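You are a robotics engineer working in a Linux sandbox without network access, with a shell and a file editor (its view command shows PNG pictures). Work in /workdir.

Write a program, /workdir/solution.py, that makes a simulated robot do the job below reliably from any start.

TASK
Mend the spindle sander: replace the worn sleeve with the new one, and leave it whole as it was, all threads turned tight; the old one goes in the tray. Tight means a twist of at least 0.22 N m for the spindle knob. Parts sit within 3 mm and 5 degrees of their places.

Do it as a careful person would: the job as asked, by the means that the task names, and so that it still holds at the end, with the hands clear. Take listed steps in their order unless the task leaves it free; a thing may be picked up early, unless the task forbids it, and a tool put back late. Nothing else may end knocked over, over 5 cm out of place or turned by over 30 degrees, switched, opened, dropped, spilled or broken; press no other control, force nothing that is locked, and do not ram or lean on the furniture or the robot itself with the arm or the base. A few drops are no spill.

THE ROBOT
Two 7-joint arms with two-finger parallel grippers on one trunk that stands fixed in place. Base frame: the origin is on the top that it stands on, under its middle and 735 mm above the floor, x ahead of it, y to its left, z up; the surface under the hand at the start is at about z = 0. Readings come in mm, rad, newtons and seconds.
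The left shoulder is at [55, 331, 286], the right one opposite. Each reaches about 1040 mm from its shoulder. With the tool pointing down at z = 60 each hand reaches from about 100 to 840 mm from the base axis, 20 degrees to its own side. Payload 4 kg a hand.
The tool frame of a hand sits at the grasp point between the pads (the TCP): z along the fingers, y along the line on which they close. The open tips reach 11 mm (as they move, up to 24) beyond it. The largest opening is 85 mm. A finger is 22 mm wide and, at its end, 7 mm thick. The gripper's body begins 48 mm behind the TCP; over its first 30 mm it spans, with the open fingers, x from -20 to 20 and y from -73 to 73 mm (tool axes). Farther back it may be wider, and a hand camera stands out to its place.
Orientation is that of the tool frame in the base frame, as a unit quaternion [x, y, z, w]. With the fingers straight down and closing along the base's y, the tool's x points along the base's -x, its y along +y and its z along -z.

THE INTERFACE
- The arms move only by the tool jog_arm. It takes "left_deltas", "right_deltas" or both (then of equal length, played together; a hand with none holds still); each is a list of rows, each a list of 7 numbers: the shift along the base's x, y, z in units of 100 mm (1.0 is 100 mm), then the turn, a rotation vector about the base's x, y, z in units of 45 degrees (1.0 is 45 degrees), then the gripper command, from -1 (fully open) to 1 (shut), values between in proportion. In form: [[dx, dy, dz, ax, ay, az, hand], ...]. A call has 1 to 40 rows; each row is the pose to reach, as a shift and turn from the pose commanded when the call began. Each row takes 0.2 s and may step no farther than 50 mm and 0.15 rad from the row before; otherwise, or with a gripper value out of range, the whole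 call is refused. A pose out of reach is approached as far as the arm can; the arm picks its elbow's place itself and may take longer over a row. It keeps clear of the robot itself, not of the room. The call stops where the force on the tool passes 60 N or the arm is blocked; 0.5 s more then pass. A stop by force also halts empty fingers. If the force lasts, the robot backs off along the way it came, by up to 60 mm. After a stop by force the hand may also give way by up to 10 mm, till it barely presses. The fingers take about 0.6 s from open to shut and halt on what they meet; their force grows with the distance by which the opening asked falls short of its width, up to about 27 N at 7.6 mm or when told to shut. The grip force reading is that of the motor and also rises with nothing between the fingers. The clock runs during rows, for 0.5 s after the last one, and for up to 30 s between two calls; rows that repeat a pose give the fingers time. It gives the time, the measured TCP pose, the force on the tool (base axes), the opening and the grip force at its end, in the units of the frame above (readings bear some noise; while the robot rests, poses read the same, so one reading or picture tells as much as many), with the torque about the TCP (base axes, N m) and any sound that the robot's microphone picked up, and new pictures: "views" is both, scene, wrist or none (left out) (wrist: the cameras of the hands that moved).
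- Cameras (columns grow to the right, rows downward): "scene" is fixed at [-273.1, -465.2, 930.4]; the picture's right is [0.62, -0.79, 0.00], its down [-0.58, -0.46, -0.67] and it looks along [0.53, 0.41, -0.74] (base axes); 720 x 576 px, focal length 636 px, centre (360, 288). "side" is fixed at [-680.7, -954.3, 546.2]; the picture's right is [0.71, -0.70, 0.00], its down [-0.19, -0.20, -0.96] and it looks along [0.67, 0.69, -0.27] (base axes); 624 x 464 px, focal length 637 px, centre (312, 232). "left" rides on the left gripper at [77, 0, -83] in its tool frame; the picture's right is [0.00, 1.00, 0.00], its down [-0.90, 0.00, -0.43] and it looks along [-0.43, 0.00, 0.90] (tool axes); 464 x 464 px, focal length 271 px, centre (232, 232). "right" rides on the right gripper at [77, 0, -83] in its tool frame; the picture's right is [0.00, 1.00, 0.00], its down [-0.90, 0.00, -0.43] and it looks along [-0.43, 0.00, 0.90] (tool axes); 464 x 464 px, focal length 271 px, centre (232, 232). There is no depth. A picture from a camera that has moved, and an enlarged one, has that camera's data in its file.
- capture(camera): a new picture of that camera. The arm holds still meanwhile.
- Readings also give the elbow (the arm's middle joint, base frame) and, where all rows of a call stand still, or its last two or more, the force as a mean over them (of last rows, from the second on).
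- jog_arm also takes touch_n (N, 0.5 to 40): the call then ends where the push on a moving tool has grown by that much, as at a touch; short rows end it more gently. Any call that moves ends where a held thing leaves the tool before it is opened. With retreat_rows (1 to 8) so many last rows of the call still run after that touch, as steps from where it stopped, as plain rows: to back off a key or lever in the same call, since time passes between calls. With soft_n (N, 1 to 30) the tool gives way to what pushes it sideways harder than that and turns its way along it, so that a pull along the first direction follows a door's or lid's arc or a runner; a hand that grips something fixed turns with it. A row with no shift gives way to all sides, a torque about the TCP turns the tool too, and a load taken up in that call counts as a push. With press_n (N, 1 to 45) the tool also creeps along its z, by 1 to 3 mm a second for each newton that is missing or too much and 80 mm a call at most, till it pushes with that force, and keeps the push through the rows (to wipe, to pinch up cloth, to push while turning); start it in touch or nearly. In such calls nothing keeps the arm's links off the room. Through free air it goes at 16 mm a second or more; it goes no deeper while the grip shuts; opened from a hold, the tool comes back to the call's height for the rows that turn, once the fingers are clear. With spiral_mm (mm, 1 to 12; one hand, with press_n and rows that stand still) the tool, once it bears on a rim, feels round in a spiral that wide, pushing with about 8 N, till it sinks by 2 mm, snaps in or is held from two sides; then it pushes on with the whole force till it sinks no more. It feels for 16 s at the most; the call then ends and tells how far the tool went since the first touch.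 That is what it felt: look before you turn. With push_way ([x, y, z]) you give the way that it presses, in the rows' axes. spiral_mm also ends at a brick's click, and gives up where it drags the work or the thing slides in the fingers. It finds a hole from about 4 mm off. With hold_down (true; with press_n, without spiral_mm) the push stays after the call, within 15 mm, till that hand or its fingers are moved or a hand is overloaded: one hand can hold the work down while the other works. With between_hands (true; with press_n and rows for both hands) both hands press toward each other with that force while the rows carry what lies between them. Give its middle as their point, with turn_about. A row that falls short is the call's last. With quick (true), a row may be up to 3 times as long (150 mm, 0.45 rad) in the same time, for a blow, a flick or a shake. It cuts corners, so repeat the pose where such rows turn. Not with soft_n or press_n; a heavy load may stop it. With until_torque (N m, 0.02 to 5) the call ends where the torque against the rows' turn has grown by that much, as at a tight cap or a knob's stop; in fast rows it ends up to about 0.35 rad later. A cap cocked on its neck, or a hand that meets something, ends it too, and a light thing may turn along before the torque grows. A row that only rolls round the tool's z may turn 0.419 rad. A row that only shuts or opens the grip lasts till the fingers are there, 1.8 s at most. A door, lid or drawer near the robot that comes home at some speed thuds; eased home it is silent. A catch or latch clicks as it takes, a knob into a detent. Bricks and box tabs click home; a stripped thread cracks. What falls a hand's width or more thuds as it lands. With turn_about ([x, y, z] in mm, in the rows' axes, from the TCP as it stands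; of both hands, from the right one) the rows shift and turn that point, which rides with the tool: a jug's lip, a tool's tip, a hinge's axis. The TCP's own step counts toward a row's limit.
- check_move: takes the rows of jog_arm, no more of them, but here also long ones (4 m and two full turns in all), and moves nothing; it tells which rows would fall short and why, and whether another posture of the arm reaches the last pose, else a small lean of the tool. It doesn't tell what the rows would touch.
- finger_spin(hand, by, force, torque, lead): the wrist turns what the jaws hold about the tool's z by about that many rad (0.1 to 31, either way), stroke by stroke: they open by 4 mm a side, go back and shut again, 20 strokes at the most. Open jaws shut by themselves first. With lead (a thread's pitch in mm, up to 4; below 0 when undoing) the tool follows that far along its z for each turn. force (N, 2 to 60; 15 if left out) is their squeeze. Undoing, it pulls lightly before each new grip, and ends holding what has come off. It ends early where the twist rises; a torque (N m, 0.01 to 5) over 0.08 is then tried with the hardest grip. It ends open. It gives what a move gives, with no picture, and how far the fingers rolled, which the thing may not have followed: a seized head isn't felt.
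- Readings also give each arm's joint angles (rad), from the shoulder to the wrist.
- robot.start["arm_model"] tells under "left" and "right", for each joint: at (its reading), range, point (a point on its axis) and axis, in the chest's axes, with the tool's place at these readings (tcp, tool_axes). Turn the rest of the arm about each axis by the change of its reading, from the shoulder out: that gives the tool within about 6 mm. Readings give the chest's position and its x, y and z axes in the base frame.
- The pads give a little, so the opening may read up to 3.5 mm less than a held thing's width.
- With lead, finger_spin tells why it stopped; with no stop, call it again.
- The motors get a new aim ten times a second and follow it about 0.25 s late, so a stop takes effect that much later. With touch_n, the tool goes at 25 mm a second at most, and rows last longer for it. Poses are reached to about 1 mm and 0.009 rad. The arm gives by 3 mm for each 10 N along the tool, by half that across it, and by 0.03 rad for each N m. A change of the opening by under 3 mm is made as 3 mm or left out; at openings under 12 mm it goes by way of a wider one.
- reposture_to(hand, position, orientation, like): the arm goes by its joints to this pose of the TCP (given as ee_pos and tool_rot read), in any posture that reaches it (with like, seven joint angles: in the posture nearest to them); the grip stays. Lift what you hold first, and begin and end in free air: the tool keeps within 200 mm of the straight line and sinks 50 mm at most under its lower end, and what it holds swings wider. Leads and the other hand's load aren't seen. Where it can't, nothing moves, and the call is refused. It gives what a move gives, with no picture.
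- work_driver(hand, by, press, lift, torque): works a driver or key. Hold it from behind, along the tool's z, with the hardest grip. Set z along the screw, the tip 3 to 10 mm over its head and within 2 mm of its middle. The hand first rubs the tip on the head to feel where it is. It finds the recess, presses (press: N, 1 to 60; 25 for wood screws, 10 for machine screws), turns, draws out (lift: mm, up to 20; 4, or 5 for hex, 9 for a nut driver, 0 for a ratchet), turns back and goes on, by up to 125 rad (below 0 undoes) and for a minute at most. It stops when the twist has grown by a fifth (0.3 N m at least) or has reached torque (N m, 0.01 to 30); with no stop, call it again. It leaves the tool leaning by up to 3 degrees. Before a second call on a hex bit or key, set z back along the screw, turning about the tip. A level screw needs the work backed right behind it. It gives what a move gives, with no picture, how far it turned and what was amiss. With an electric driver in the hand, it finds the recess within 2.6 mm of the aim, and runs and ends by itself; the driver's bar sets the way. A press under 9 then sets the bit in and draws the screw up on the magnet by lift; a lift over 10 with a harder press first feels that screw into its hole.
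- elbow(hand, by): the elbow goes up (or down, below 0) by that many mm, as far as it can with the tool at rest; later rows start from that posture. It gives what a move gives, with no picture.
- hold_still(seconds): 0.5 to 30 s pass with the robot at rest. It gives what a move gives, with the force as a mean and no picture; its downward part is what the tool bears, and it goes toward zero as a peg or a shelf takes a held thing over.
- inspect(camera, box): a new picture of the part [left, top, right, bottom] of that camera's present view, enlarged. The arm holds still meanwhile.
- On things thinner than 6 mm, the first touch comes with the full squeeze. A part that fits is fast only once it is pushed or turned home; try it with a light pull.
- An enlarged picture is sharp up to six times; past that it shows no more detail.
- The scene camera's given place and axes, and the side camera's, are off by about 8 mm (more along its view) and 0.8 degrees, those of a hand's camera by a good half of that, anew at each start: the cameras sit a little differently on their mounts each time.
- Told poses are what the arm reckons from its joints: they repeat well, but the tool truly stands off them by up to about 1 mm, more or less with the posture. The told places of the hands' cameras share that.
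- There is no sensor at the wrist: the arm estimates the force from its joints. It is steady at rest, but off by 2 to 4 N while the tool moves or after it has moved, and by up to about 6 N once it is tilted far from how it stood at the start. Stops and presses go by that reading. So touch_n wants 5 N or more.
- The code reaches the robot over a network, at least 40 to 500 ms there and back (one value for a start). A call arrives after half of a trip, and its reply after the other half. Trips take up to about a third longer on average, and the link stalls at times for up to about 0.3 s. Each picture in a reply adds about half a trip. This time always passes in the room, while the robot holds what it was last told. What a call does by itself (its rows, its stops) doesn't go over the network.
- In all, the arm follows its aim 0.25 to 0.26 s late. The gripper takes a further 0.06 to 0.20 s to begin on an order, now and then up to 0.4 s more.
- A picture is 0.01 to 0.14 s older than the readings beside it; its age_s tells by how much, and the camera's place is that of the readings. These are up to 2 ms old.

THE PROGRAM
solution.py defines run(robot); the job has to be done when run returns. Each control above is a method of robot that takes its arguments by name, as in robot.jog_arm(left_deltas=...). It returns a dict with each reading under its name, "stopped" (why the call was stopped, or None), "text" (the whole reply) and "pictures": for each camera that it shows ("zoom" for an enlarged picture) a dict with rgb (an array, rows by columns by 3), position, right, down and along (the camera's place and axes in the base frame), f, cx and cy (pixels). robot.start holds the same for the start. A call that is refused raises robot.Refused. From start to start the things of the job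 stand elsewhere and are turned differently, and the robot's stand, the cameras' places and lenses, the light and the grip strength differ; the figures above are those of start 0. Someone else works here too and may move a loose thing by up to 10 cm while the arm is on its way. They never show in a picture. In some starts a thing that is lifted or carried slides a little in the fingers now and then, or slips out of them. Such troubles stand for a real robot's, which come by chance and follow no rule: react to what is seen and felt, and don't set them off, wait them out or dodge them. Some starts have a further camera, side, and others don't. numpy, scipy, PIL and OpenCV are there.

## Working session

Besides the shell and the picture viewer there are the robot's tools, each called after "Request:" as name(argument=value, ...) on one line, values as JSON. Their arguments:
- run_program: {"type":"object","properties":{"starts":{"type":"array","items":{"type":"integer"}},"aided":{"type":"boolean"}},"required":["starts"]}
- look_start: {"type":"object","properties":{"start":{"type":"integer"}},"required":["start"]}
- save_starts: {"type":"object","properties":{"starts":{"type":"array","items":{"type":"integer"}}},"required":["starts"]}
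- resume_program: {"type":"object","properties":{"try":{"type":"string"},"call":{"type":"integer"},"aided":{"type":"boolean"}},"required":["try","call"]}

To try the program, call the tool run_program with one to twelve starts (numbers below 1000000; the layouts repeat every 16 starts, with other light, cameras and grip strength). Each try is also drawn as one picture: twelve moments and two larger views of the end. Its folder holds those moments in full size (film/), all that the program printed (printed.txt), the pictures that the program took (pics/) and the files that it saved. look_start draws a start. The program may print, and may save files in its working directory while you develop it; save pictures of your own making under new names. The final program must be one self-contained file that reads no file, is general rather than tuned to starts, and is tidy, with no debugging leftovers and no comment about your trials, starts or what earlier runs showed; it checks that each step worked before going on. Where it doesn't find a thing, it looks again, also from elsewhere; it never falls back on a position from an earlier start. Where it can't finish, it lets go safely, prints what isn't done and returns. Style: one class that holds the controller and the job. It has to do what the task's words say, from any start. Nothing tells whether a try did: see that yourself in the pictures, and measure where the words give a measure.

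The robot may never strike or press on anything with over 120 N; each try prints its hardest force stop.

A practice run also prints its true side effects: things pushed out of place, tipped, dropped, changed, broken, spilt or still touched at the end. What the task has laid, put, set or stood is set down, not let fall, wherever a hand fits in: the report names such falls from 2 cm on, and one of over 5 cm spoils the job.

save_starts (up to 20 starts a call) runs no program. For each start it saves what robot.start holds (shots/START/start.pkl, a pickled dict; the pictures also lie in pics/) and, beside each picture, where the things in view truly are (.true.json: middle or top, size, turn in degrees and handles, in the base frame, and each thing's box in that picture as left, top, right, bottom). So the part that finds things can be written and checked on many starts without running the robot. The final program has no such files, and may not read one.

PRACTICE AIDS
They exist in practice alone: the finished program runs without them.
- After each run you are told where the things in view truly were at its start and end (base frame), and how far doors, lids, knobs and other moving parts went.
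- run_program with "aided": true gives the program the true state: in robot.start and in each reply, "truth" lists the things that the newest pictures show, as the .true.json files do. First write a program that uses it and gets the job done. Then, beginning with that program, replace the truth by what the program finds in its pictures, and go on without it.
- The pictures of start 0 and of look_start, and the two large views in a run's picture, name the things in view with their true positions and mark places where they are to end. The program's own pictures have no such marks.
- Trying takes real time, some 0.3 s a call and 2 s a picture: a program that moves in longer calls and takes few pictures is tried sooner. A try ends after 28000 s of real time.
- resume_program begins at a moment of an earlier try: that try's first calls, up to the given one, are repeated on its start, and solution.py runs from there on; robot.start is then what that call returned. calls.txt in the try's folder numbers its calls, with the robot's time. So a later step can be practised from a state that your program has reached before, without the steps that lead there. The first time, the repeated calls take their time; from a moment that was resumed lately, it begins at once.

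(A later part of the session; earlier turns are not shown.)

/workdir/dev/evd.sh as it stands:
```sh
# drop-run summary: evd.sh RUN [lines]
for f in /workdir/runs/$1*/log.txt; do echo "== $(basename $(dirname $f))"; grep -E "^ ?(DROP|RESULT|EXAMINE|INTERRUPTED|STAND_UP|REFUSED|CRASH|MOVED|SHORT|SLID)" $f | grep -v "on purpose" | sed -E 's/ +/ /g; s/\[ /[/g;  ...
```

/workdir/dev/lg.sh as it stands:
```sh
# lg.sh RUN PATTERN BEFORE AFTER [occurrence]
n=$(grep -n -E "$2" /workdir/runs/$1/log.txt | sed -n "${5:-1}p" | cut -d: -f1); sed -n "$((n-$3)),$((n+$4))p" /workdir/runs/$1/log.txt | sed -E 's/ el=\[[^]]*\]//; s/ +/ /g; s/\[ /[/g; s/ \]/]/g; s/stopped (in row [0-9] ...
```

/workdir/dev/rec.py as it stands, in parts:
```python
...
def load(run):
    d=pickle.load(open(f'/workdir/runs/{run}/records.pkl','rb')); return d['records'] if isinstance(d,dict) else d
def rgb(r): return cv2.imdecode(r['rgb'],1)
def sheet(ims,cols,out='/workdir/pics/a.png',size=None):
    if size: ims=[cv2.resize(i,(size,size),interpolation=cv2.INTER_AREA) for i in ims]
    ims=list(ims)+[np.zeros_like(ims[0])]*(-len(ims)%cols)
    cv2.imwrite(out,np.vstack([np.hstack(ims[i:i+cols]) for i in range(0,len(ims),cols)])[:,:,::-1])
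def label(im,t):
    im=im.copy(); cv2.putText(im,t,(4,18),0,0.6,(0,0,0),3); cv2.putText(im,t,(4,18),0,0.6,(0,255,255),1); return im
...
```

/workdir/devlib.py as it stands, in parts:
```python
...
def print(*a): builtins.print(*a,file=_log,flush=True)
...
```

Request:
run_program(starts=[3001,3002,3003,3004])

```text
start 3001: the program ran to its end; ended at 770 s after 325 calls; force stops 0; side effects: none; picture: runs/044_start3001/film.png
truly, at the start (base frame, mm): new sleeve middle [23.0, 97.0, 37.0], turned -144.0 degrees; drum washer middle [186.0, 132.0, 116.0], turned -97.0 degrees; brass collar middle [186.0, 132.0, 127.0], turned -97.0 degrees; spindle guard middle [218.0, 129.0, 101.0], turned -97.0 degrees; spindle knob middle [186.0, 132.0, 147.0], turned -97.0 degrees; worn sleeve middle [186.0, 132.0, 73.0], turned -97.0 degrees; worn tray top [268.0, 359.0, 6.0], turned -97.0 degrees; leaflet middle [269.0, -229.0, 133.0], turned -96.0 degrees; tray middle [268.0, 359.0, 18.0], turned -97.0 degrees
truly, at the end (base frame, mm): new sleeve middle [187.0, 133.0, 73.0], turned 170.0 degrees; drum washer middle [186.0, 132.0, 116.0], turned -142.0 degrees; brass collar middle [187.0, 132.0, 127.0], turned -142.0 degrees; spindle guard middle [219.0, 129.0, 101.0], turned -97.0 degrees; spindle knob middle [186.0, 132.0, 147.0], turned 154.0 degrees; worn sleeve middle [269.0, 359.0, 43.0], turned -97.0 degrees; worn tray top [268.0, 359.0, 6.0], turned -97.0 degrees; tray middle [268.0, 359.0, 18.0], turned -97.0 degrees; leaflet middle [269.0, -229.0, 133.0], turned -96.0 degrees

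start 3002: the program ran to its end; ended at 641 s after 318 calls; force stops 0; side effects: none; picture: runs/044_start3002/film.png
truly, at the start (base frame, mm): new sleeve middle [85.0, -162.0, 37.0], turned -25.0 degrees; drum washer middle [186.0, 82.0, 116.0], turned -96.0 degrees; brass collar middle [186.0, 82.0, 127.0], turned -96.0 degrees; spindle guard middle [218.0, 79.0, 101.0], turned -96.0 degrees; spindle knob middle [186.0, 82.0, 147.0], turned -96.0 degrees; worn sleeve middle [186.0, 82.0, 73.0], turned -96.0 degrees; worn tray top [268.0, 310.0, 6.0], turned -96.0 degrees; tray middle [268.0, 310.0, 18.0], turned -96.0 degrees; leaflet middle [293.0, -272.0, 133.0], turned -96.0 degrees
truly, at the end (base frame, mm): new sleeve middle [186.0, 82.0, 73.0], turned -32.0 degrees; drum washer middle [187.0, 83.0, 116.0], turned -141.0 degrees; brass collar middle [186.0, 82.0, 127.0], turned -66.0 degrees; spindle guard middle [219.0, 79.0, 101.0], turned -97.0 degrees; spindle knob middle [186.0, 82.0, 147.0], turned 45.0 degrees; worn sleeve middle [268.0, 310.0, 43.0], turned -97.0 degrees; worn tray top [268.0, 310.0, 6.0], turned -97.0 degrees; tray middle [268.0, 310.0, 18.0], turned -97.0 degrees; leaflet middle [293.0, -272.0, 133.0], turned -96.0 degrees

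start 3003: the program ran to its end; ended at 652 s after 322 calls; force stops 0; side effects: none; picture: runs/044_start3003/film.png
truly, at the start (base frame, mm): new sleeve middle [122.0, -93.0, 37.0], turned -167.0 degrees; drum washer middle [186.0, 132.0, 116.0], turned -96.0 degrees; brass collar middle [186.0, 132.0, 127.0], turned -96.0 degrees; spindle guard middle [218.0, 129.0, 101.0], turned -96.0 degrees; spindle knob middle [186.0, 132.0, 147.0], turned -96.0 degrees; worn sleeve middle [186.0, 132.0, 73.0], turned -96.0 degrees; worn tray top [268.0, 360.0, 6.0], turned -96.0 degrees; leaflet middle [293.0, -222.0, 133.0], turned -96.0 degrees; tray middle [268.0, 360.0, 18.0], turned -96.0 degrees
truly, at the end (base frame, mm): new sleeve middle [186.0, 132.0, 73.0], turned 172.0 degrees; drum washer middle [186.0, 132.0, 116.0], turned -96.0 degrees; brass collar middle [186.0, 133.0, 127.0], turned 158.0 degrees; spindle guard middle [218.0, 129.0, 101.0], turned -97.0 degrees; spindle knob middle [186.0, 132.0, 147.0], turned 146.0 degrees; worn sleeve middle [266.0, 360.0, 43.0], turned -96.0 degrees; worn tray top [268.0, 360.0, 6.0], turned -97.0 degrees; tray middle [268.0, 360.0, 18.0], turned -97.0 degrees; leaflet middle [293.0, -222.0, 133.0], turned -96.0 degrees

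start 3004: the program ran to its end; ended at 652 s after 327 calls; force stops 0; side effects: none; picture: runs/044_start3004/film.png
truly, at the start (base frame, mm): new sleeve middle [125.0, -105.0, 37.0], turned -73.0 degrees; drum washer middle [186.0, 132.0, 116.0], turned -97.0 degrees; brass collar middle [186.0, 132.0, 127.0], turned -97.0 degrees; spindle guard middle [218.0, 129.0, 101.0], turned -97.0 degrees; spindle knob middle [186.0, 132.0, 147.0], turned -97.0 degrees; worn sleeve middle [186.0, 132.0, 73.0], turned -97.0 degrees; worn tray top [268.0, 359.0, 6.0], turned -97.0 degrees; tray middle [268.0, 359.0, 18.0], turned -97.0 degrees; leaflet middle [280.0, -219.0, 133.0], turned -93.0 degrees
truly, at the end (base frame, mm): new sleeve middle [187.0, 131.0, 73.0], turned -80.0 degrees; drum washer middle [186.0, 132.0, 116.0], turned -97.0 degrees; brass collar middle [186.0, 132.0, 127.0], turned 159.0 degrees; spindle guard middle [218.0, 129.0, 101.0], turned -96.0 degrees; spindle knob middle [186.0, 132.0, 147.0], turned 146.0 degrees; worn sleeve middle [268.0, 359.0, 43.0], turned -97.0 degrees; worn tray top [268.0, 359.0, 6.0], turned -97.0 degrees; tray middle [268.0, 359.0, 18.0], turned -97.0 degrees; leaflet middle [280.0, -219.0, 133.0], turned -93.0 degrees
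```

View /workdir/runs/044_start3001/film.png

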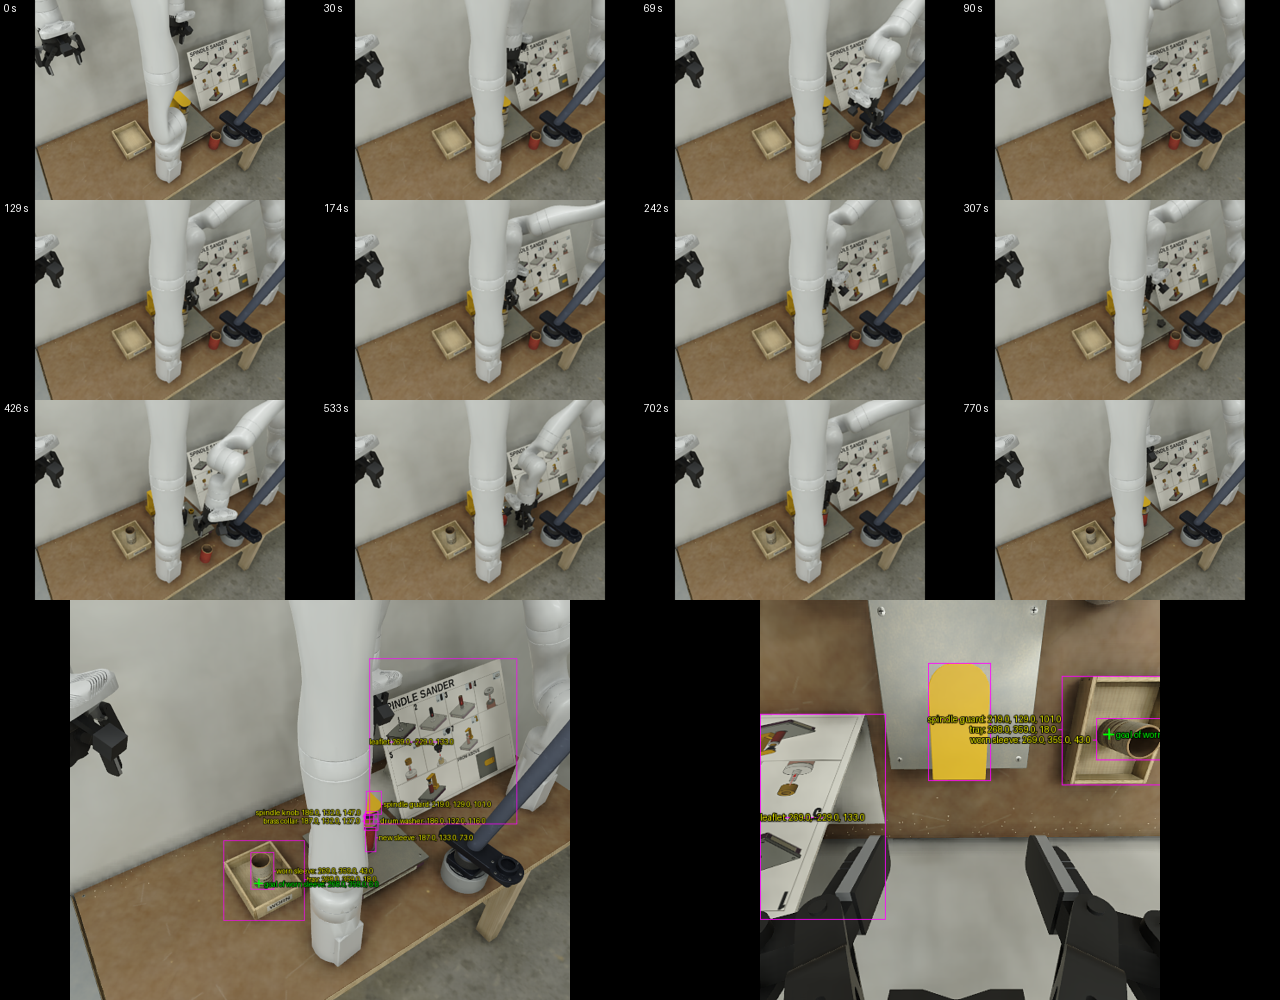

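```bash
cd /workdir; cat dev/mock.py dev/m3.py dev/m6.py dev/m7.py dev/rp.py dev/rec.py dev/ed.py; sh dev/evd.sh 043
```

```text
"""Kinematic stand-in for the robot, to try the planner offline."""
import sys,pickle,json,time,os,numpy as np
sys.path.insert(0,'/workdir'); os.makedirs('/tmp/mock',exist_ok=True); os.chdir('/tmp/mock')
import solution as S
from solution import *
def truth_pose(n,t):
    c=np.array(t['centre'],float); p=frame((c[0],c[1],t['foot_top_z'][0]),t['yaw']+90*(n!='knob'))
    return p@frame((PINS-32,0,0)) if n=='guard' else p
class Mock:
    Refused=ValueError
    def __init__(s,n):
        s.start=pickle.load(open(f'/workdir/shots/{n}/start.pkl','rb')); s.T={}
        for k in [n]+list(range(n%16,40,16)):
          for cam in pickle.load(open(f'/workdir/shots/{k}/start.pkl','rb'))['pictures']:
            for t in json.load(open(f'/workdir/shots/{k}/pics/000_{cam}.true.json'))['things']:
                if t['name'] in NAMES: s.T.setdefault(NAMES[t['name']],t)
        s.r=dict(s.start); s.k=SanderMender(s); s.cmd={h:s.k.tool(h) for h in('left','right')}; s.t=0; s.turn=0; s.qs=[]
    def finger_spin(s,**k):
        s.r=dict(s.r); s.r['stopped']='the torque asked for'; return s.r
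    def update(s,h,p,q,stop=None,text=''):
        r=s.r=dict(s.r); s.cmd[h]=p; P=s.k.kinematics([q],h)[1][0]
        r.update({h+'_ee_pos':np.round(p[:3,3],1).tolist(),h+'_tool_rot':Rotation.from_matrix(p[:3,:3]).as_quat(),h+'_joint angles':q,h+'_elbow':P[3],'stopped':stop,'text':text,'time':round(s.t,1)})
        if h=='right': s.qs.append(P[3])
        return r
    def reposture_to(s,hand,position,orientation,like):
        p=frame(position,axes=Rotation.from_quat(orientation).as_matrix()); q=np.array(like); s.t+=0.7+np.abs(q-s.r[hand+'_joint angles']).max()/0.33
        if s.m.held: s.top=max(getattr(s,'top',0),(p@s.m.in_hand)[2,3])
        return s.update(hand,p,q)
    def jog_arm(s,**kw):
        h='left' if 'left_deltas' in kw else 'right'; rows=np.array(kw[h+'_deltas']); assert len(rows)<=40
        a=s.cmd[h]; path=[frame(a[:3,3]+r[:3]*100,axes=rotation(r[3:6]*np.pi/4)@a[:3,:3]) for r in rows]; stop=None; m=s.m
        for p,q in zip([a]+path,path):
            v=turn_between(p,q); roll=np.linalg.norm(np.cross(v,q[:3,2]))<0.005
            assert np.linalg.norm((q-p)[:3,3])<50 and np.linalg.norm(v)<(0.419 if roll else 0.15),(v,rows)
        if 'touch_n' in kw and m.held:
            f=sys._getframe()
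            while f and (f.f_code.co_name!='lower_onto' or 'goal' not in f.f_locals): f=f.f_back
            z=f.f_locals['goal'][2,3] if f else 60
            for i,p in enumerate(path):
                if p[2,3]<=z: path=path[:i]+[shifted(p,UP*(z-p[2,3]))]; stop='touch'; break
        if 'until_torque' in kw and m.place['knob'][2,3]<135: path=path[:len(path)//2]; stop='torque'
        q=np.array([s.r[h+'_joint angles']],float); p=a; text=''; lo,hi=np.transpose(s.start['arm_model'][h]['range'])
        for g in path:
            q2,slack=s.k.solve(g[None],q,h,np.ones(7))
            if slack[0]==-1 or (q2<lo).any() or (q2>hi).any() or np.abs(q2-q).max()>1: text='out of reach'; s.short=getattr(s,'short',0)+1; break
            q,p=q2,g
        s.t+=0.2*len(path)+0.8; r=s.update(h,p,q[0],stop,text)
        f=sys._getframe(); names=[]
        while f: names.append(f.f_code.co_name); f=f.f_back
        pos=p[:3,3].copy()
        if 'on_thread' in names and rows[0,2]>0 and (m.place['knob'][2,3]<142.5 or m.held): pos[2]-=5
        r[h+'_ee_pos']=np.round(pos,1).tolist()
        w=(1-rows[-1,6])*42.5
        r[h+'_width']=round(m.span if w<1 or abs(w-37)<0.01 else w,1)
        return r
class Dry(Logged):
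    def look(s): return dict(tool=s.tool())
    def confirm(s,n,*a): s.real[n]=s.place[n]; return 0
    def gauge(s): pass
    def locate(s,n):
        if n not in s.place: s.place[n]=s.real[n]
        return s.place[n]
    def survey(s):
        T=s.robot.r.T; s.real={}; s.unseen=[block(-1000,1000,-1000,1000,0,265),block(s.tool('left')[0,3]+58,1000,-1000,1000,0,2000)]; s.park_left(); s.nudge(frame(FIRST_LOOKS[0],0,DOWN))
        s.g0=round(s.arm_gaps(s.kinematics([s.angles()])[1],s.obstacles()[6:])[0])
        k=T.get('knob') or T.get('washer') or T['worn sleeve']
        s.place_sander(frame((*k['centre'][:2],0),k['yaw']+90)); s.place['leaflet']=truth_pose('leaflet',T['leaflet'])
        s.unseen=[block(-1000,1000,-1000,1000,0,265)]+placed(s.place['sander']@frame((-45,0,0)),THINGS['sander']['solids'][-1:]); s.park_left(); s.nv=len(list(s.lookouts(RING))); s.unseen=[]
        for n in('tray','new sleeve'): s.place[n]=truth_pose(n,T[n])
def make(n):
    r=Mock(n); m=r.m=Dry(Spy(r)); S.log('=== start',n); return r,m
if __name__=='__main__':
    for n in map(int,sys.argv[1:]):
        t0=time.time(); r,m=make(n); parks={}; lg=m.let_go
        def let_go(t,lg=lg):
            if m.held not in m.fitted: parks[m.held[:2]]=np.r_[local(m.place['sander'],t[:3,3])[:2],heading(t)].round().astype(int).tolist()[:2+(m.held=='guard')]
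            return lg(t)
        m.let_go=let_go
        try: m.run(); res='ok'
        except Exception as e: res=repr(e)[:80]; S.log(traceback.format_exc())
        el=local(m.place['sander'],np.array(r.qs)) if 'sander' in m.place else np.zeros((1,3))
        print(n,res,getattr(m,'nv',0),round(r.t),'s cpu',round(time.time()-t0),'elb u',el[:,0].min().round(),el[:,0].max().round(),'g0',m.g0,'short',getattr(r,'short',0),'top',round(getattr(r,'top',0)),'L',np.round(r.r['left_elbow']).astype(int),str(parks).replace("'",""),flush=True)
"""fallen (f) or moved (m) things: m3.py mode seed nLayouts [names]"""
from mock import *
import copy,collections
mode=sys.argv[1]; rng=np.random.default_rng(int(sys.argv[2])); names=sys.argv[4:] or ['guard','knob','collar','washer','new sleeve','worn sleeve']
S._log=open(f'/tmp/mock/log_{mode}{sys.argv[2]}.txt','w')
stats=collections.defaultdict(list)
def snap(m,r): return copy.deepcopy((m.place,m.fitted,m.aim,m.opening,m.span,m.reading,r.r,r.cmd,m.real))
def back(m,r,s): m.place,m.fitted,m.aim,m.opening,m.span,m.reading,r.r,r.cmd,m.real=copy.deepcopy(s); m.held=None
for n in rng.choice(16,int(sys.argv[3]),replace=False):
    r,m=make(n); states=[]; co=m.carry_over; tk=m.take
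    def carry(o,h):
        st=snap(m,r); p0=m.tool()@m.in_hand; t=co(o,h); states.append((m.held,st,p0[:3,3],t[:3,3])); return t
    def take(nm):
        if nm not in m.fitted: states.extend([(nm,snap(m,r),None,None)]*2)
        tk(nm)
    if mode=='f': m.carry_over=carry
    else: m.take=take
    m.run(); m.carry_over=co; m.take=tk
    for name,st,a,b in states:
        if name not in names or (mode=='f' and name=='washer'): continue
        back(m,r,st); old=m.place.pop(name,None)
        rests=[p for p in m.rests(name) if tilt(p)>10 and (name!='guard' or tilt(p)<170)]
        for _ in range(500):
            if mode=='f':
                pt=a+(b-a)*rng.random()+rng.normal(0,45,3); pt[2]=0; pt[2]=m.support(pt[None])[0]; P=frame(pt,rng.uniform(0,360))@rests[rng.integers(len(rests))]
            else: P=shifted(old,rotation(UP*rng.uniform(0,7))[0]*rng.uniform(45,100)); pt=P[:3,3]
            pts=mapped(P,THINGS[name]['edges'][:,0])
            if gaps((pts+UP*9)[None],m.obstacles())[0]>(8 if mode=='m' else 1) and (m.support(pts[pts[:,2]<pt[2]+15])==pt[2]).mean()>0.95 and local(m.place['sander'],pt)[0]>-200: break
        m.real[name]=P; m.opening=60; m.withdraw(max(200-m.aim[2,3],1)); cnt=[0]; su=Logged.stand_up
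        def stand(nm): cnt[0]+=1; su(m,nm)
        m.stand_up=stand; t0=time.time(); T0=r.t; S.log('#### case',n,name,local(m.place['sander'],pt),tilt(P)); case=(n,name,snap(m,r))
        def put(nm):
            if nm=='worn sleeve': m.put_in_tray(nm)
            else: assert tilt(m.in_hand)>150,'odd grasp'
        try: m.move(name,put); res='ok'
        except (RuntimeError,AssertionError) as e: res=str(e)[:40]
        del m.stand_up
        stats[name].append((res=='ok',cnt[0],time.time()-t0))
        if res!='ok' or cnt[0]>2:
            key=f'{mode}{sys.argv[2]}_{sum(map(len,stats.values()))}'; pickle.dump(case,open(f'/tmp/mock/{key}.pkl','wb'))
            print(key,n,name,'tilt',round(tilt(P)),'at',local(m.place['sander'],pt).round(),'dir',round(np.degrees(np.arctan2(P[1,2],P[0,2]))),res,cnt,round(time.time()-t0),flush=True)
for k,a in stats.items(): a=np.array(a); print(k,int(a[:,0].sum()),'of',len(a),'rounds',np.bincount(a[a[:,0]>0,1].astype(int)),'cpu',a[:,2].mean().round())
"""Replays a failing mock case: m6.py KEY"""
from mock import *
import copy
def case(key):
    n,name,s=pickle.load(open(f'/tmp/mock/{key}.pkl','rb')); r,m=make(n); m.unseen=[]
    m.place,m.fitted,m.aim,m.opening,m.span,m.reading,r.r,r.cmd,m.real=copy.deepcopy(s); m.held=None
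    return r,m,name
def show(m,p): q=np.linalg.inv(m.place['sander'])@p; return f"{q[:3,3].round()} tilt {tilt(q):.0f} head {heading(q):.0f} z {q[:3,2].round(2)}"
if __name__=='__main__':
  for key in sys.argv[1:]:
    r,m,name=case(key); print('==',key,name,show(m,m.real[name]),{k[:2]:local(m.place['sander'],v[:3,3])[:2].round().tolist() for k,v in m.place.items() if k not in m.fitted})
    lg=m.let_go; co=m.close_on
    def let_go(t): print('  put',show(m,t),'lean',round(180-tilt(m.aim))); return lg(t)
    def close_on(n): print('  grip',m.span,local(m.place[n],m.aim[:3,3]).round(),'z',(m.aim[:3,2]@m.place[n][:3,:3]).round(2),'lean',round(180-tilt(m.aim))); return co(n)
    m.let_go=let_go; m.close_on=close_on; t0=time.time()
    try: m.move(name,lambda n: m.put_in_tray(n) if n=='worn sleeve' else None); print('  ok',round(time.time()-t0))
    except RuntimeError as e: print('  FAIL',e,round(time.time()-t0))
"""Makes a mock case from a record of a real run: m7.py RUN INDEX NAME KEY"""
from m6 import *
run,i,name,key=sys.argv[1:5]; R=pickle.load(open(f'/workdir/runs/{run}/records.pkl','rb'))['records'][int(i)]
n=int(run.split('start')[1])%16; r,m=make(n); m.survey()
m.place=dict(R['place']); m.fitted=set(R['fitted']); m.real=dict(m.place); m.span=R['span']
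if name not in m.place: m.real[name]=frame(eval(sys.argv[5]))
r.update('right',R['tool'],np.array(R['q'])); m.reading=r.r; m.aim=R['tool']; m.opening=R['width']
pickle.dump((n,name,copy.deepcopy((m.place,m.fitted,m.aim,m.opening,m.span,m.reading,r.r,r.cmd,m.real))),open(f'/tmp/mock/{key}.pkl','wb'))
"""Replay of recorded pictures through the perception code."""
import sys,pickle,time,rec,collections
exec(''.join(open(f'/workdir/dev/{n}.py').read() for n in('geo','shapes','consts','motion','vision','job')))
np.set_printoptions(precision=2,suppress=True,linewidth=200)
def middle(n,p): return mapped(p,(32-PINS if n=='guard' else 0,0,THINGS[n]['height']/2))
class Rob:
    def __init__(s,start): s.start=start
    def capture(s,camera): return dict(pictures=dict(right=dict(rgb=rec.rgb(s.r),f=s.r['f'],cx=s.r['cx'],cy=s.r['cy'])))
def load(run):
    d=pickle.load(open(f'/workdir/runs/{run}/records.pkl','rb')); return SanderMender(Rob(d['start'])),d['records']
def at(m,r):
    m.robot.r=r; d=m.reading=dict(m.reading); d['right_ee_pos']=r['tool'][:3,3]; d['right_tool_rot']=Rotation.from_matrix(r['tool'][:3,:3]).as_quat(); d['right_width']=r['width']
    d['left_joint angles'],d['left_ee_pos'],d['left_tool_rot']=r['left']; d['right_joint angles']=r['q']; m.aim=m.tool()
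    m.place=dict(r['place']); m.held=r['held']; m.in_hand=r['in_hand']; m.fitted=set(r['fitted']); m.mount=r['mount']; m.span=r['span']
    v=m.look(); v['rgb']=rec.rgb(r); return v
def draw(m,name,pose,v,sc=1,thing=None,im=None,col=(0,255,0)):
    v=m.prepared(name,v); rows=m.outline(thing or THINGS[name],pose,v)[0]
    if im is None: im=cv2.resize(v['rgb'],None,fx=sc,fy=sc,interpolation=cv2.INTER_CUBIC)
    for p in project(v,v['camera'],mapped(pose,rows[:,0])): cv2.circle(im,tuple(int(q) for q in np.round(((p+0.5)*sc-0.5)*8)),6,col,-1,cv2.LINE_AA,3)
    return im
import pickle,sys,cv2,numpy as np
def load(run):
    d=pickle.load(open(f'/workdir/runs/{run}/records.pkl','rb')); return d['records'] if isinstance(d,dict) else d
def rgb(r): return cv2.imdecode(r['rgb'],1)
def sheet(ims,cols,out='/workdir/pics/a.png',size=None):
    if size: ims=[cv2.resize(i,(size,size),interpolation=cv2.INTER_AREA) for i in ims]
    ims=list(ims)+[np.zeros_like(ims[0])]*(-len(ims)%cols)
    cv2.imwrite(out,np.vstack([np.hstack(ims[i:i+cols]) for i in range(0,len(ims),cols)])[:,:,::-1])
def label(im,t):
    im=im.copy(); cv2.putText(im,t,(4,18),0,0.6,(0,0,0),3); cv2.putText(im,t,(4,18),0,0.6,(0,255,255),1); return im
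if __name__=='__main__':
    R=load(sys.argv[1]); a,b=int(sys.argv[2]),int(sys.argv[3]); print(len(R))
    sheet([label(rgb(r),f"{i} {r['tag']}") for i,r in list(enumerate(R))[a:b]],int(sys.argv[4]),size=int(sys.argv[5]))
class F:
    def __init__(s,n): s.n='/workdir/dev/'+n+'.py'; s.s=open(s.n).read()
    def rep(s,a,b):
        assert s.s.count(a)==1,(s.s.count(a),a); s.s=s.s.replace(a,b); open(s.n,'w').write(s.s)
    def fn(s,name,text):
        """Replaces a method."""
        import re
        m=re.search(r'(    @staticmethod\n)?    def '+name+r'\(.*?(?=\n    def |\n    @static|\n    # ---|\n\ndef |\Z)',s.s,re.S); assert m,name
        s.s=s.s[:m.start()]+text.strip('\n')+'\n'*bool(text.strip())+s.s[m.end()+(not text.strip()):]; open(s.n,'w').write(s.s)
== 043_start55
OK 31|OK 166|DROP collar [30 74 152]|EX 0.88 [236 154 39] 0 e=[0 -0 0] tilt 0/0|OK 42|DROP washer [147 -35 149]|EX 0.91 [328 28 4] 0 e=[-0 -0 0] tilt 0/0|OK 51|OK 30|SLID #55 [-0 -0 2] [0 -0 0] err=[0 -0 0] tilt 0/0|SHORT 3.2|OK 35|DROP washer [166 -42 139]|EX 0.87 [346 19 4] 0 e=[0 -0 0] tilt 0/0|!the washer left the fingers|EX 0.89 [346 19 4] 0 e=[-0 -0 0] tilt 0/0|OK 93|DROP collar [20 37 160]|EX 0.93 [212 122 39] 0 e=[0 -0 0] tilt 0/0|MOVED #85 0.00 off=inf |EX False 0.36|EX 0.91 [212 123 39] 0 e=[0 0 0] tilt 0/0|MOVED #91 0.00 off=inf |EX 0.70 [212 121 39] 0 e=[0 -1 0] tilt 0/0|MOVED #95 0.00 off=inf |EX 0.80 [212 122 39] 0 e=[0 -0 0] tilt 0/0|MOVED #99 0.00 off=inf |EX 0.90 [211 122 39] 0 e=[-0 -0 0] tilt 0/0|MOVED #103 0.00 off=inf |EX 0.83 [212 122 40] 0 e=[0 -0 1] tilt 0/0|MOVED #107 0.00 off=inf |!the fingers didn't get round the collar|EX 0.91 [211 122 39] 0 e=[-0 -0 0] tilt 0/0|MOVED #111 0.00 off=inf |EX 0.92 [212 122 39] 0 e=[0 -0 0] tilt 0/0|MOVED #116 0.00 off=inf |EX False 0.37|EX 0.92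 [212 122 39] 0 e=[0 -0 0] tilt 0/0|MOVED #122 0.00 off=inf |EX 0.70 [212 121 39] 0 e=[0 -1 0] tilt 0/0|MOVED #126 0.00 off=inf |EX 0.89 [211 122 39] 0 e=[-0 -0 0] tilt 0/0|MOVED #130 0.00 off=inf |EX 0.90 [212 122 39] 0 e=[0 -0 0] tilt 0/0|MOVED #134 0.00 off=inf |!the fingers didn't get round the collar|EX 0.80 [212 123 39] 0 e=[0 0 0] tilt 0/0|MOVED #138 0.00 off=inf |EX 0.82 [211 121 40] 0 e=[-0 -1 1] tilt 0/0|MOVED #142 0.00 off=inf |EX False 0.28|EX 0.91 [212 123 39] 0 e=[0 0 0] tilt 0/0|MOVED #148 0.00 off=inf |EX 0.93 [212 122 39] 0 e=[0 -0 0] tilt 0/0|MOVED #153 0.00 off=inf |EX False 0.39|EX 0.94 [212 122 39] 0 e=[0 -0 0] tilt 0/0|MOVED #160 0.00 off=inf |EX False 0.47|EX 0.94 [212 122 39] 0 e=[0 -0 0] tilt 0/0|MOVED #167 0.00 off=inf |!the fingers didn't get round the collar|EX 0.92 [212 122 39] 0 e=[0 -0 0] tilt 0/0|MOVED #171 0.00 off=inf |EX 0.93 [212 122 39] 0 e=[0 -0 0] tilt 0/0|MOVED #176 0.00 off=inf |EX 0.93 [212 122 39] 0 e=[0 -0 0] tilt 0/0|MOVED #181 0.00 off=inf |EX 0.92 [212 122 39] 0 e=[0 -0 0] tilt 0/0|MOVED #186 0.00 off=inf |
== 043_start56
OK 27|DROP knob [-60 61 72]|EX 0.57 [118 82 51] 90 e=[0 1 0] tilt 90/90|UP|OK 226|DROP collar [9 -21 158]|EX 0.90 [205 -4 39] 0 e=[0 0 0] tilt 0/180|UP|OK 92|DROP washer [-88 152 98]|EX 0.95 [116 195 4] 0 e=[0 0 0] tilt 0/0|OK 56|DROP worn sleeve [53 224 70]|EX 0.71 [265 250 43] 0 e=[0 0 0] tilt 0/0|OK 33|MOVED #71 0.12 off=inf |EX 0.55 [23 -203 37] 0 e=[0 0 0] tilt 0/0|DROP new sleeve [-138 -244 106]|EX 0.85 [-10 -249 21] 90 e=[0 0 0] tilt 90/90|UP|OK 148|DROP washer [-105 153 116]|EX 0.93 [100 193 4] 0 e=[0 0 0] tilt 0/0|OK 69|DROP collar [32 -72 125]|EX 0.86 [210 -43 39] 0 e=[0 -0 0] tilt 0/180|OK 47|DROP knob [-38 41 158]|EX 0.72 [176 122 48] 54 e=[-0 0 0] tilt 54/54|UP|2 !there is no way for the knob|UP|2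 !there is no way for the knob|UP|2 !there is no way for the knob|UP|REFUSED reposture_to it found no way there; nothing moved|UP|2 !there is no way for the knob|UP|2 !there is no way for the knob|RESULT knob FAILED there is no way for the knob|UP|!there is no way for the knob|
== 043_start57
OK 30|OK 168|DROP collar [46 -73 139]|EX 0.85 [225 56 39] 0 e=[2 0 0] tilt 0/0|OK 53|DROP washer [105 -10 146]|EX 0.91 [332 106 4] 0 e=[2 0 0] tilt 0/180|UP|OK 79|OK 37|OK 32|DROP washer [137 -47 125]|EX 0.88 [317 69 4] 0 e=[1 0 0] tilt 0/180|OK 56|DROP collar [18 -40 159]|EX 0.83 [208 106 47] 55 e=[1 0 1] tilt 55/55|UP|OK 101|DROP knob [-59 -57 111]|EX 0.78 [121 83 45] 0 e=[1 0 0] tilt 0/0|OK 257|MOVED #108 0.21 off=inf |EX 0.71 [327 192 68] 0 e=[2 -0 -0] tilt 0/0|DROP guard [112 39 68]|EX 0.80 [375 173 49] 100 e=[1 0 -0] tilt 100/100|UP|SLID #123 [1 -0 -1] [-0 -3 -0] err=[0 0 -0] tilt 96/96|UP|2 !there is no way for the guard|UP|2 !there is no way for the guard|UP|MOVED #132 0.16 off=inf |EX 0.84 [36 -126 49] 100 e=[0 1 -0] tilt 100/100|4 !the fingers didn't close on the guard|RESULT guard FAILED the fingers didn't close on the guard|
== 043_start58
OK 28|OK 179|DROP collar [46 -72 110]|EX 0.90 [226 -2 39] 0 e=[-0 0 0] tilt 0/0|OK 50|DROP washer [143 -46 64]|EX 0.91 [323 20 4] 0 e=[-0 -0 0] tilt 0/0|OK 64|DROP worn sleeve [55 237 96]|EX 0.61 [267 311 43] 0 e=[-0 -0 0] tilt 0/0|OK 38|DROP new sleeve [-43 -122 171]|EX False 0.33|EX False 0.23|EX False 0.35|EX False 0.38|EX False 0.18|!the new sleeve is nowhere to be seen|RESULT new sleeve FAILED the new sleeve is nowhere to be seen|
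```

```bash
cd /workdir; sh dev/lg.sh 043_start56 "no way for the knob" 22 6 1; echo ......; sh dev/lg.sh 043_start56 "REFUSED" 8 14 1; echo; echo ...57; sh dev/lg.sh 043_start57 "no way for the guard" 16 3 1; echo ....; sh dev/lg.sh 043_start57 "didn't close on the guard" 42 3 1
```

```text
 438 jog2 p=[158.7 70.9 190.2] y=-55 l=0 F=[-1 0 -1] w=58.0 q7=0.9 
 439 jog4 p=[158.8 70.9 235.6] y=-55 l=0 F=[0 0 -3] w=58.0 q7=0.9 
TAKE knob
 find knob #124 0.71 [176.9 122.1 48.4] 54 err=[-0.1 0.1 0.4] tilt 54/54
 441 rep0 p=[179.2 107.5 155.1] y=-90 l=0 F=[0 -1 0] w=58.0 q7=0.3 
 find knob #125 0.75 [176.9 122.4 48.4] 54 err=[-0.1 0.4 0.4] tilt 54/54
 443 rep0 p=[165.9 115.2 155.] y=-150 l=0 F=[1 -1 0] w=58.0 q7=-0.8 
 find knob #126 0.68 [176.8 122.3 48.4] 54 err=[-0.2 0.3 0.4] tilt 54/54
 EXAMINE knob True 0.72 [176.8 122.3 48.4] 54 False err=[-0.2 0.3 0.4] tilt 54/54
 445 rep0 p=[187.8 143.2 119.4] y=164 l=18 F=[1 0 -1] w=58.0 q7=-1.6 
 confirm knob #127 0.74 off=0.9 err=[-0.7 -0.1 0.4] tilt 54/54
 447 jog2 p=[187.1 142.9 120.6] y=165 l=18 F=[0 0 -2] w=58.0 q7=-1.6 
 448 jog13 p=[181.9 125. 62.7] y=165 l=18 F=[1 -2 -1] w=58.0 q7=-1.6 
 confirm knob #128 0.80 off=0.4 err=[-0.9 0.2 0.4] tilt 54/54
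 450 jog2 p=[181.9 124.9 62.7] y=165 l=18 F=[1 -2 -1] w=38.5 q7=-1.6 
 gauge knob #129 0.78 err=[-1. 0.8 0.5] tilt 54/54
 452 jog3 p=[182.2 124.5 87.8] y=165 l=18 F=[1 0 -4] w=38.5 q7=-1.6 
STAND_UP knob
 gauge knob #130 0.82 err=[-0.7 0.4 0.6] tilt 54/54
 ROUTE None 7.8s
 ROUTE None 9.0s
 NOGOAL of 2
INTERRUPTED in stand_up there is no way for the knob
INTERRUPTED in take there is no way for the knob
BACK_OFF
 454 jog4 p=[182.5 124.7 133.] y=165 l=18 F=[1 -2 -2] w=38.5 q7=-1.6 
TAKE knob
STAND_UP knob
 gauge knob #131 0.85 err=[-0.4 0.6 -0.2] tilt 54/54
......
 458 jog4 p=[182.4 124.3 222.7] y=165 l=18 F=[0 -1 -3] w=38.5 q7=-1.6 
TAKE knob
STAND_UP knob
 gauge knob #133 0.82 err=[-0.5 0.2 0.5] tilt 54/55
 ROUTE None 4.7s
 ROUTE 5 3.5s
 460 rep0 p=[158.3 -35.4 312.] y=174 l=29 F=[0 -1 -6] w=38.5 q7=-1.5 
 461 rep0 p=[162. -209. 354.4] y=-178 l=39 F=[0 0 -5] w=38.5 q7=-1.5 
REFUSED reposture_to it found no way there; nothing moved
BACK_OFF
 462 jog4 p=[162.1 -208.6 399.7] y=-178 l=39 F=[0 -2 -4] w=38.5 q7=-1.4 
TAKE knob
STAND_UP knob
 gauge knob #134 0.84 err=[-0.7 0.4 0.1] tilt 50/49
 ROUTE None 3.8s
 ROUTE None 4.3s
 NOGOAL of 2
INTERRUPTED in stand_up there is no way for the knob
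INTERRUPTED in take there is no way for the knob
BACK_OFF
 464 jog1 p=[159.8 -201.7 408.4] y=-178 l=39 F=[1 -3 -4] w=38.5 q7=-1.4 
TAKE knob
STAND_UP knob

...57
 507 jog11 p=[360.5 199.5 147.1] y=-93 l=3 F=[-1 0 -1] w=69.2 q7=0.5 
 confirm guard #124 0.87 off=2.0 err=[1.8 1.2 0.6] tilt 99/100
 509 rep0 p=[281.6 178.3 142.2] y=134 l=17 F=[0 -1 0] w=69.2 q7=-1.6 
 510 rep0 p=[310.3 186.5 111.5] y=112 l=24 F=[-1 -2 1] w=69.2 q7=-1.7 
 511 rep0 p=[360.2 170.7 79.] y=87 l=27 F=[-1 -1 1] w=69.2 q7=-1.8 
 confirm guard #125 0.61 off=1.5 err=[0.8 0.3 0.6] tilt 99/100
 513 jog2 p=[359.2 170.6 79.4] y=87 l=27 F=[-1 -1 1] w=69.2 q7=-1.8 
 514 jog13 p=[361. 198. 25.9] y=87 l=27 F=[-2 -1 2] w=69.2 q7=-1.7 
 confirm guard #126 0.71 off=0.3 err=[1.2 0.2 0.6] tilt 99/100
 516 jog2 p=[360.9 197.9 25.8] y=87 l=27 F=[-2 0 1] w=49.9 q7=-1.7 
 gauge guard #127 0.79 err=[1.3 0.2 0.6] tilt 99/100
 518 jog3 p=[360.3 198. 51.1] y=87 l=27 F=[-1 -2 0] w=49.9 q7=-1.8 
STAND_UP guard
 gauge guard #128 0.76 err=[0.7 -0.7 0.9] tilt 99/100
 ROUTE None 15.2s
 NOGOAL of 1
INTERRUPTED in stand_up there is no way for the guard
INTERRUPTED in take there is no way for the guard
BACK_OFF
 520 jog4 p=[360.8 197.7 96.2] y=87 l=27 F=[-1 0 -1] w=49.9 q7=-1.9 
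....
TAKE guard
STAND_UP guard
 gauge guard #130 0.73 err=[0.3 -0.1 1.] tilt 100/100
 ROUTE 4 13.6s
 524 rep0 p=[133.3 188.5 321.6] y=173 l=23 F=[1 -1 -2] w=49.9 q7=-1.3 
 525 rep0 p=[36.8 41.7 466.8] y=-119 l=15 F=[0 -1 -2] w=49.9 q7=-0.5 
 526 rep0 p=[76.1 -141.3 578.4] y=-64 l=23 F=[-1 0 -2] w=49.9 q7=0.2 
 527 rep0 p=[-204. -168.4 469.5] y=-63 l=5 F=[0 0 -1] w=49.9 q7=-0.6 
 528 rep0 p=[-315.9 -426.7 357.9] y=-71 l=31 F=[-2 2 -3] w=49.9 q7=-1.4 
 529 rep0 p=[-229.7 -290.1 192.5] y=13 l=42 F=[-4 2 -2] w=49.9 q7=-0.1 
 530 rep0 p=[-98.3 -178.4 111.7] y=104 l=61 F=[-4 3 0] w=49.9 q7=1.3 
 531 rep0 p=[20.3 -107.9 80.6] y=-151 l=73 F=[-4 2 1] w=49.9 q7=2.7 
 gauge guard #131 0.81 err=[-1.3 0.5 0.] tilt 0/1
 533 jog2 p=[19.2 -107.5 81.2] y=-149 l=73 F=[-4 1 1] w=49.9 q7=2.7 
 534 jog11 p=[20.3 -107. 56.8] y=-151 l=73 F=[-5 1 3] w=49.9 q7=2.7 : TOUCH
 short guard 0.7
 535 jog2 p=[20.3 -107. 56.8] y=-151 l=73 F=[-5 1 3] w=69.2 q7=2.7 
 536 jog7 p=[20.5 -107.3 140.1] y=-151 l=73 F=[-2 2 2] w=69.2 q7=2.8 
 MOVED guard #132 0.16 off=inf 
 find guard #133 0.36 [130.8 -126.8 68.5] 180 err=[94.8 1.2 18.5] tilt 180/100
 539 jog2 p=[20.3 -107.6 161.7] y=-151 l=73 F=[-3 2 3] w=69.2 q7=2.8 
 540 rep0 p=[85.1 -162.1 197.4] y=114 l=60 F=[-4 3 1] w=69.2 q7=2.4 
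 541 rep0 p=[71.4 -195.5 201.8] y=61 l=34 F=[-2 2 0] w=69.2 q7=1.9 
 542 rep0 p=[42.2 -147.9 240.6] y=0 l=0 F=[-2 -1 -2] w=69.2 q7=1.5 
 543 rep0 p=[38.8 -104.3 240.6] y=0 l=0 F=[-1 -1 -1] w=69.2 q7=1.5 
 find guard #134 0.87 [36.9 -126.2 49.9] 100 err=[0.9 1.8 -0.1] tilt 100/100
 545 rep0 p=[70.2 -128. 210.6] y=-0 l=0 F=[-3 0 0] w=69.2 q7=1.6 
 find guard #135 0.81 [36.5 -126.5 49.9] 100 err=[0.5 1.5 -0.1] tilt 100/100
 547 rep0 p=[62.6 -140.8 260.3] y=-60 l=0 F=[-2 -1 -1] w=69.2 q7=0.6 
 find guard #136 0.86 [36.6 -126.5 49.9] 100 err=[0.6 1.5 -0.1] tilt 100/100
 EXAMINE guard True 0.84 [36.6 -126.5 49.9] 100 False err=[0.6 1.5 -0.1] tilt 100/100
 549 rep0 p=[29.8 -160.3 259.8] y=-39 l=9 F=[-2 0 -1] w=69.2 q7=0.6 
 550 rep0 p=[6.8 -176.7 264.6] y=-19 l=18 F=[-2 0 -1] w=69.2 q7=0.6 
 551 rep0 p=[-14.3 -187.9 275.3] y=2 l=27 F=[-3 1 0] w=69.2 q7=0.6 
 552 rep0 p=[-20.7 -135.7 178.7] y=-3 l=28 F=[-3 0 0] w=69.2 q7=0.4 
 553 rep0 p=[-11.4 -122.8 78.6] y=-4 l=27 F=[-2 1 1] w=69.2 q7=0.3 
 confirm guard #137 0.88 off=1.2 err=[-0.5 1.5 -0.1] tilt 100/100
 555 jog2 p=[-14. -122.7 79.] y=-4 l=27 F=[-2 1 0] w=69.2 q7=0.3 
 556 jog13 p=[14.5 -125.3 25.3] y=-4 l=27 F=[-2 1 1] w=69.2 q7=0.2 
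 confirm guard #138 0.71 off=0.6 err=[-0.6 1. -0.1] tilt 100/100
 558 jog2 p=[14.5 -125.1 25.9] y=-4 l=27 F=[-2 1 1] w=58.4 q7=0.2 
 559 jog2 p=[14.5 -125.1 25.8] y=-4 l=27 F=[-3 1 1] w=68.8 q7=0.2 
INTERRUPTED in take the fingers didn't close on the guard
BACK_OFF
 560 jog2 p=[14.5 -125. 25.8] y=-4 l=27 F=[-2 1 0] w=68.8 q7=0.2 
 561 jog4 p=[14.8 -125.3 71.3] y=-4 l=27 F=[-2 0 -1] w=68.8 q7=0.3 
```

```bash
cd /workdir/dev; python - <<'E'
import rec
R=rec.load('043_start57'); ims=[rec.label(rec.rgb(R[i]),f"{i} {R[i]['tag']}") for i in (131,132,134,137,138)]
R=rec.load('043_start58'); 
for i,r in enumerate(R):
    if i>60: print(i,r['tag'],r['tool'][:3,3].round(), r['truth'].get('new sleeve',{}).get('centre'), r['truth'].get('new sleeve',{}).get('box'))
rec.sheet(ims,3,size=420)
E
grep -n -A400 "DROP new sleeve" ../runs/043_start58/log.txt | grep -E "find|EXAM" | cut -c1-110 | head -50
```

```text
61 view_from  [154. -25. 330.] [49.0, -55.0, 21.0] None
62 view_from  [ 39. -59. 168.] [49.0, -55.0, 21.0] None
63 view_from  [176.  84. 290.] [49.0, -55.0, 21.0] None
64 view_from  [186.  82. 300.] [49.0, -55.0, 21.0] None
65 view_from  [209. 200. 340.] [49.0, -55.0, 21.0] None
66 view_from  [335. 121. 187.] [49.0, -55.0, 21.0] None
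67 view_from  [336. 149. 187.] [49.0, -55.0, 21.0] None
68 view_from  [245.  76. 300.] [49.0, -55.0, 21.0] None
69 view_from  [193.  70. 205.] [49.0, -55.0, 21.0] None
70 view_from  [192. 313. 300.] [49.0, -55.0, 21.0] None
71 view_from  [293.  50. 300.] [49.0, -55.0, 21.0] None
72 view_from  [210. 120. 300.] [49.0, -55.0, 21.0] None
73 view_from  [154. -25. 330.] [49.0, -55.0, 21.0] None
74 view_from  [176.  84. 290.] [49.0, -55.0, 21.0] None
75 view_from  [186.  82. 300.] [49.0, -55.0, 21.0] None
76 view_from  [209. 200. 340.] [49.0, -55.0, 21.0] None
77 view_from  [246.  76. 300.] [49.0, -55.0, 21.0] None
290- find new sleeve #56 0.20 [ 58.3 -53.7  37.1] 0 err=[ 9.3  1.3 16.1] tilt 0/90
294- find new sleeve #57 0.41 [ 53.7 -56.3  37.1] 0 err=[ 4.7 -1.3 16.1] tilt 0/90
296- find new sleeve #58 0.33 [ 54.2 -56.8  37.1] 0 err=[ 5.2 -1.8 16.1] tilt 0/90
297- EXAMINE new sleeve False 0.33
300- find new sleeve #59 0.44 [185.8  79.9  73.1] 0 err=[136.8 134.9  52.1] tilt 0/90
302- find new sleeve #60 0.23 [184.5  79.5  73.1] 0 err=[135.5 134.5  52.1] tilt 0/90
303- EXAMINE new sleeve False 0.23
305- find new sleeve #61 0.53 [ 54.  -58.4  37.1] 0 err=[ 5.  -3.4 16.1] tilt 0/90
308- find new sleeve #62 0.35 [ 53.8 -58.   37.1] 0 err=[ 4.8 -3.  16.1] tilt 0/90
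309- EXAMINE new sleeve False 0.35
312- find new sleeve #63 0.40 [ 57.7 -53.6  37.1] 0 err=[ 8.7  1.4 16.1] tilt 0/90
314- find new sleeve #64 0.42 [ 53.  -57.2  37.1] 0 err=[ 4.  -2.2 16.1] tilt 0/90
317- find new sleeve #65 0.46 [334.3 136.1  21.2] 90 err=[285.3 191.1   0.2] tilt 90/90
319- find new sleeve #66 0.49 [336.5 134.1  21.2] 90 err=[287.5 189.1   0.2] tilt 90/90
321- find new sleeve #67 0.38 [336.4 132.6  21.2] 90 err=[287.4 187.6   0.2] tilt 90/90
322- EXAMINE new sleeve False 0.38
324- find new sleeve #68 0.45 [186.1  82.8  73.1] 0 err=[137.1 137.8  52.1] tilt 0/90
326- find new sleeve #69 0.18 [187.   81.9  73.1] 0 err=[138.  136.9  52.1] tilt 0/90
327- EXAMINE new sleeve False 0.18
333- find new sleeve #70 0.40 [334.8 139.   21.2] 90 err=[285.8 194.    0.2] tilt 90/90
337- find new sleeve #71 0.30 [ 66.1 -56.   37.1] 0 err=[17.1 -1.  16.1] tilt 0/90
341- find new sleeve #72 0.44 [185.1  80.9  73.1] 0 err=[136.1 135.9  52.1] tilt 0/90
343- find new sleeve #73 0.50 [ 55.1 -58.8  37.1] 0 err=[ 6.1 -3.8 16.1] tilt 0/90
345- find new sleeve #74 0.00 None None 
347- find new sleeve #75 0.45 [ 52.8 -59.5  37.1] 0 err=[ 3.8 -4.5 16.1] tilt 0/90
350- find new sleeve #76 0.46 [185.2  79.7  73.1] 0 err=[136.2 134.7  52.1] tilt 0/90
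353- find new sleeve #77 0.48 [186.2  82.2  73.1] 0 err=[137.2 137.2  52.1] tilt 0/90
```

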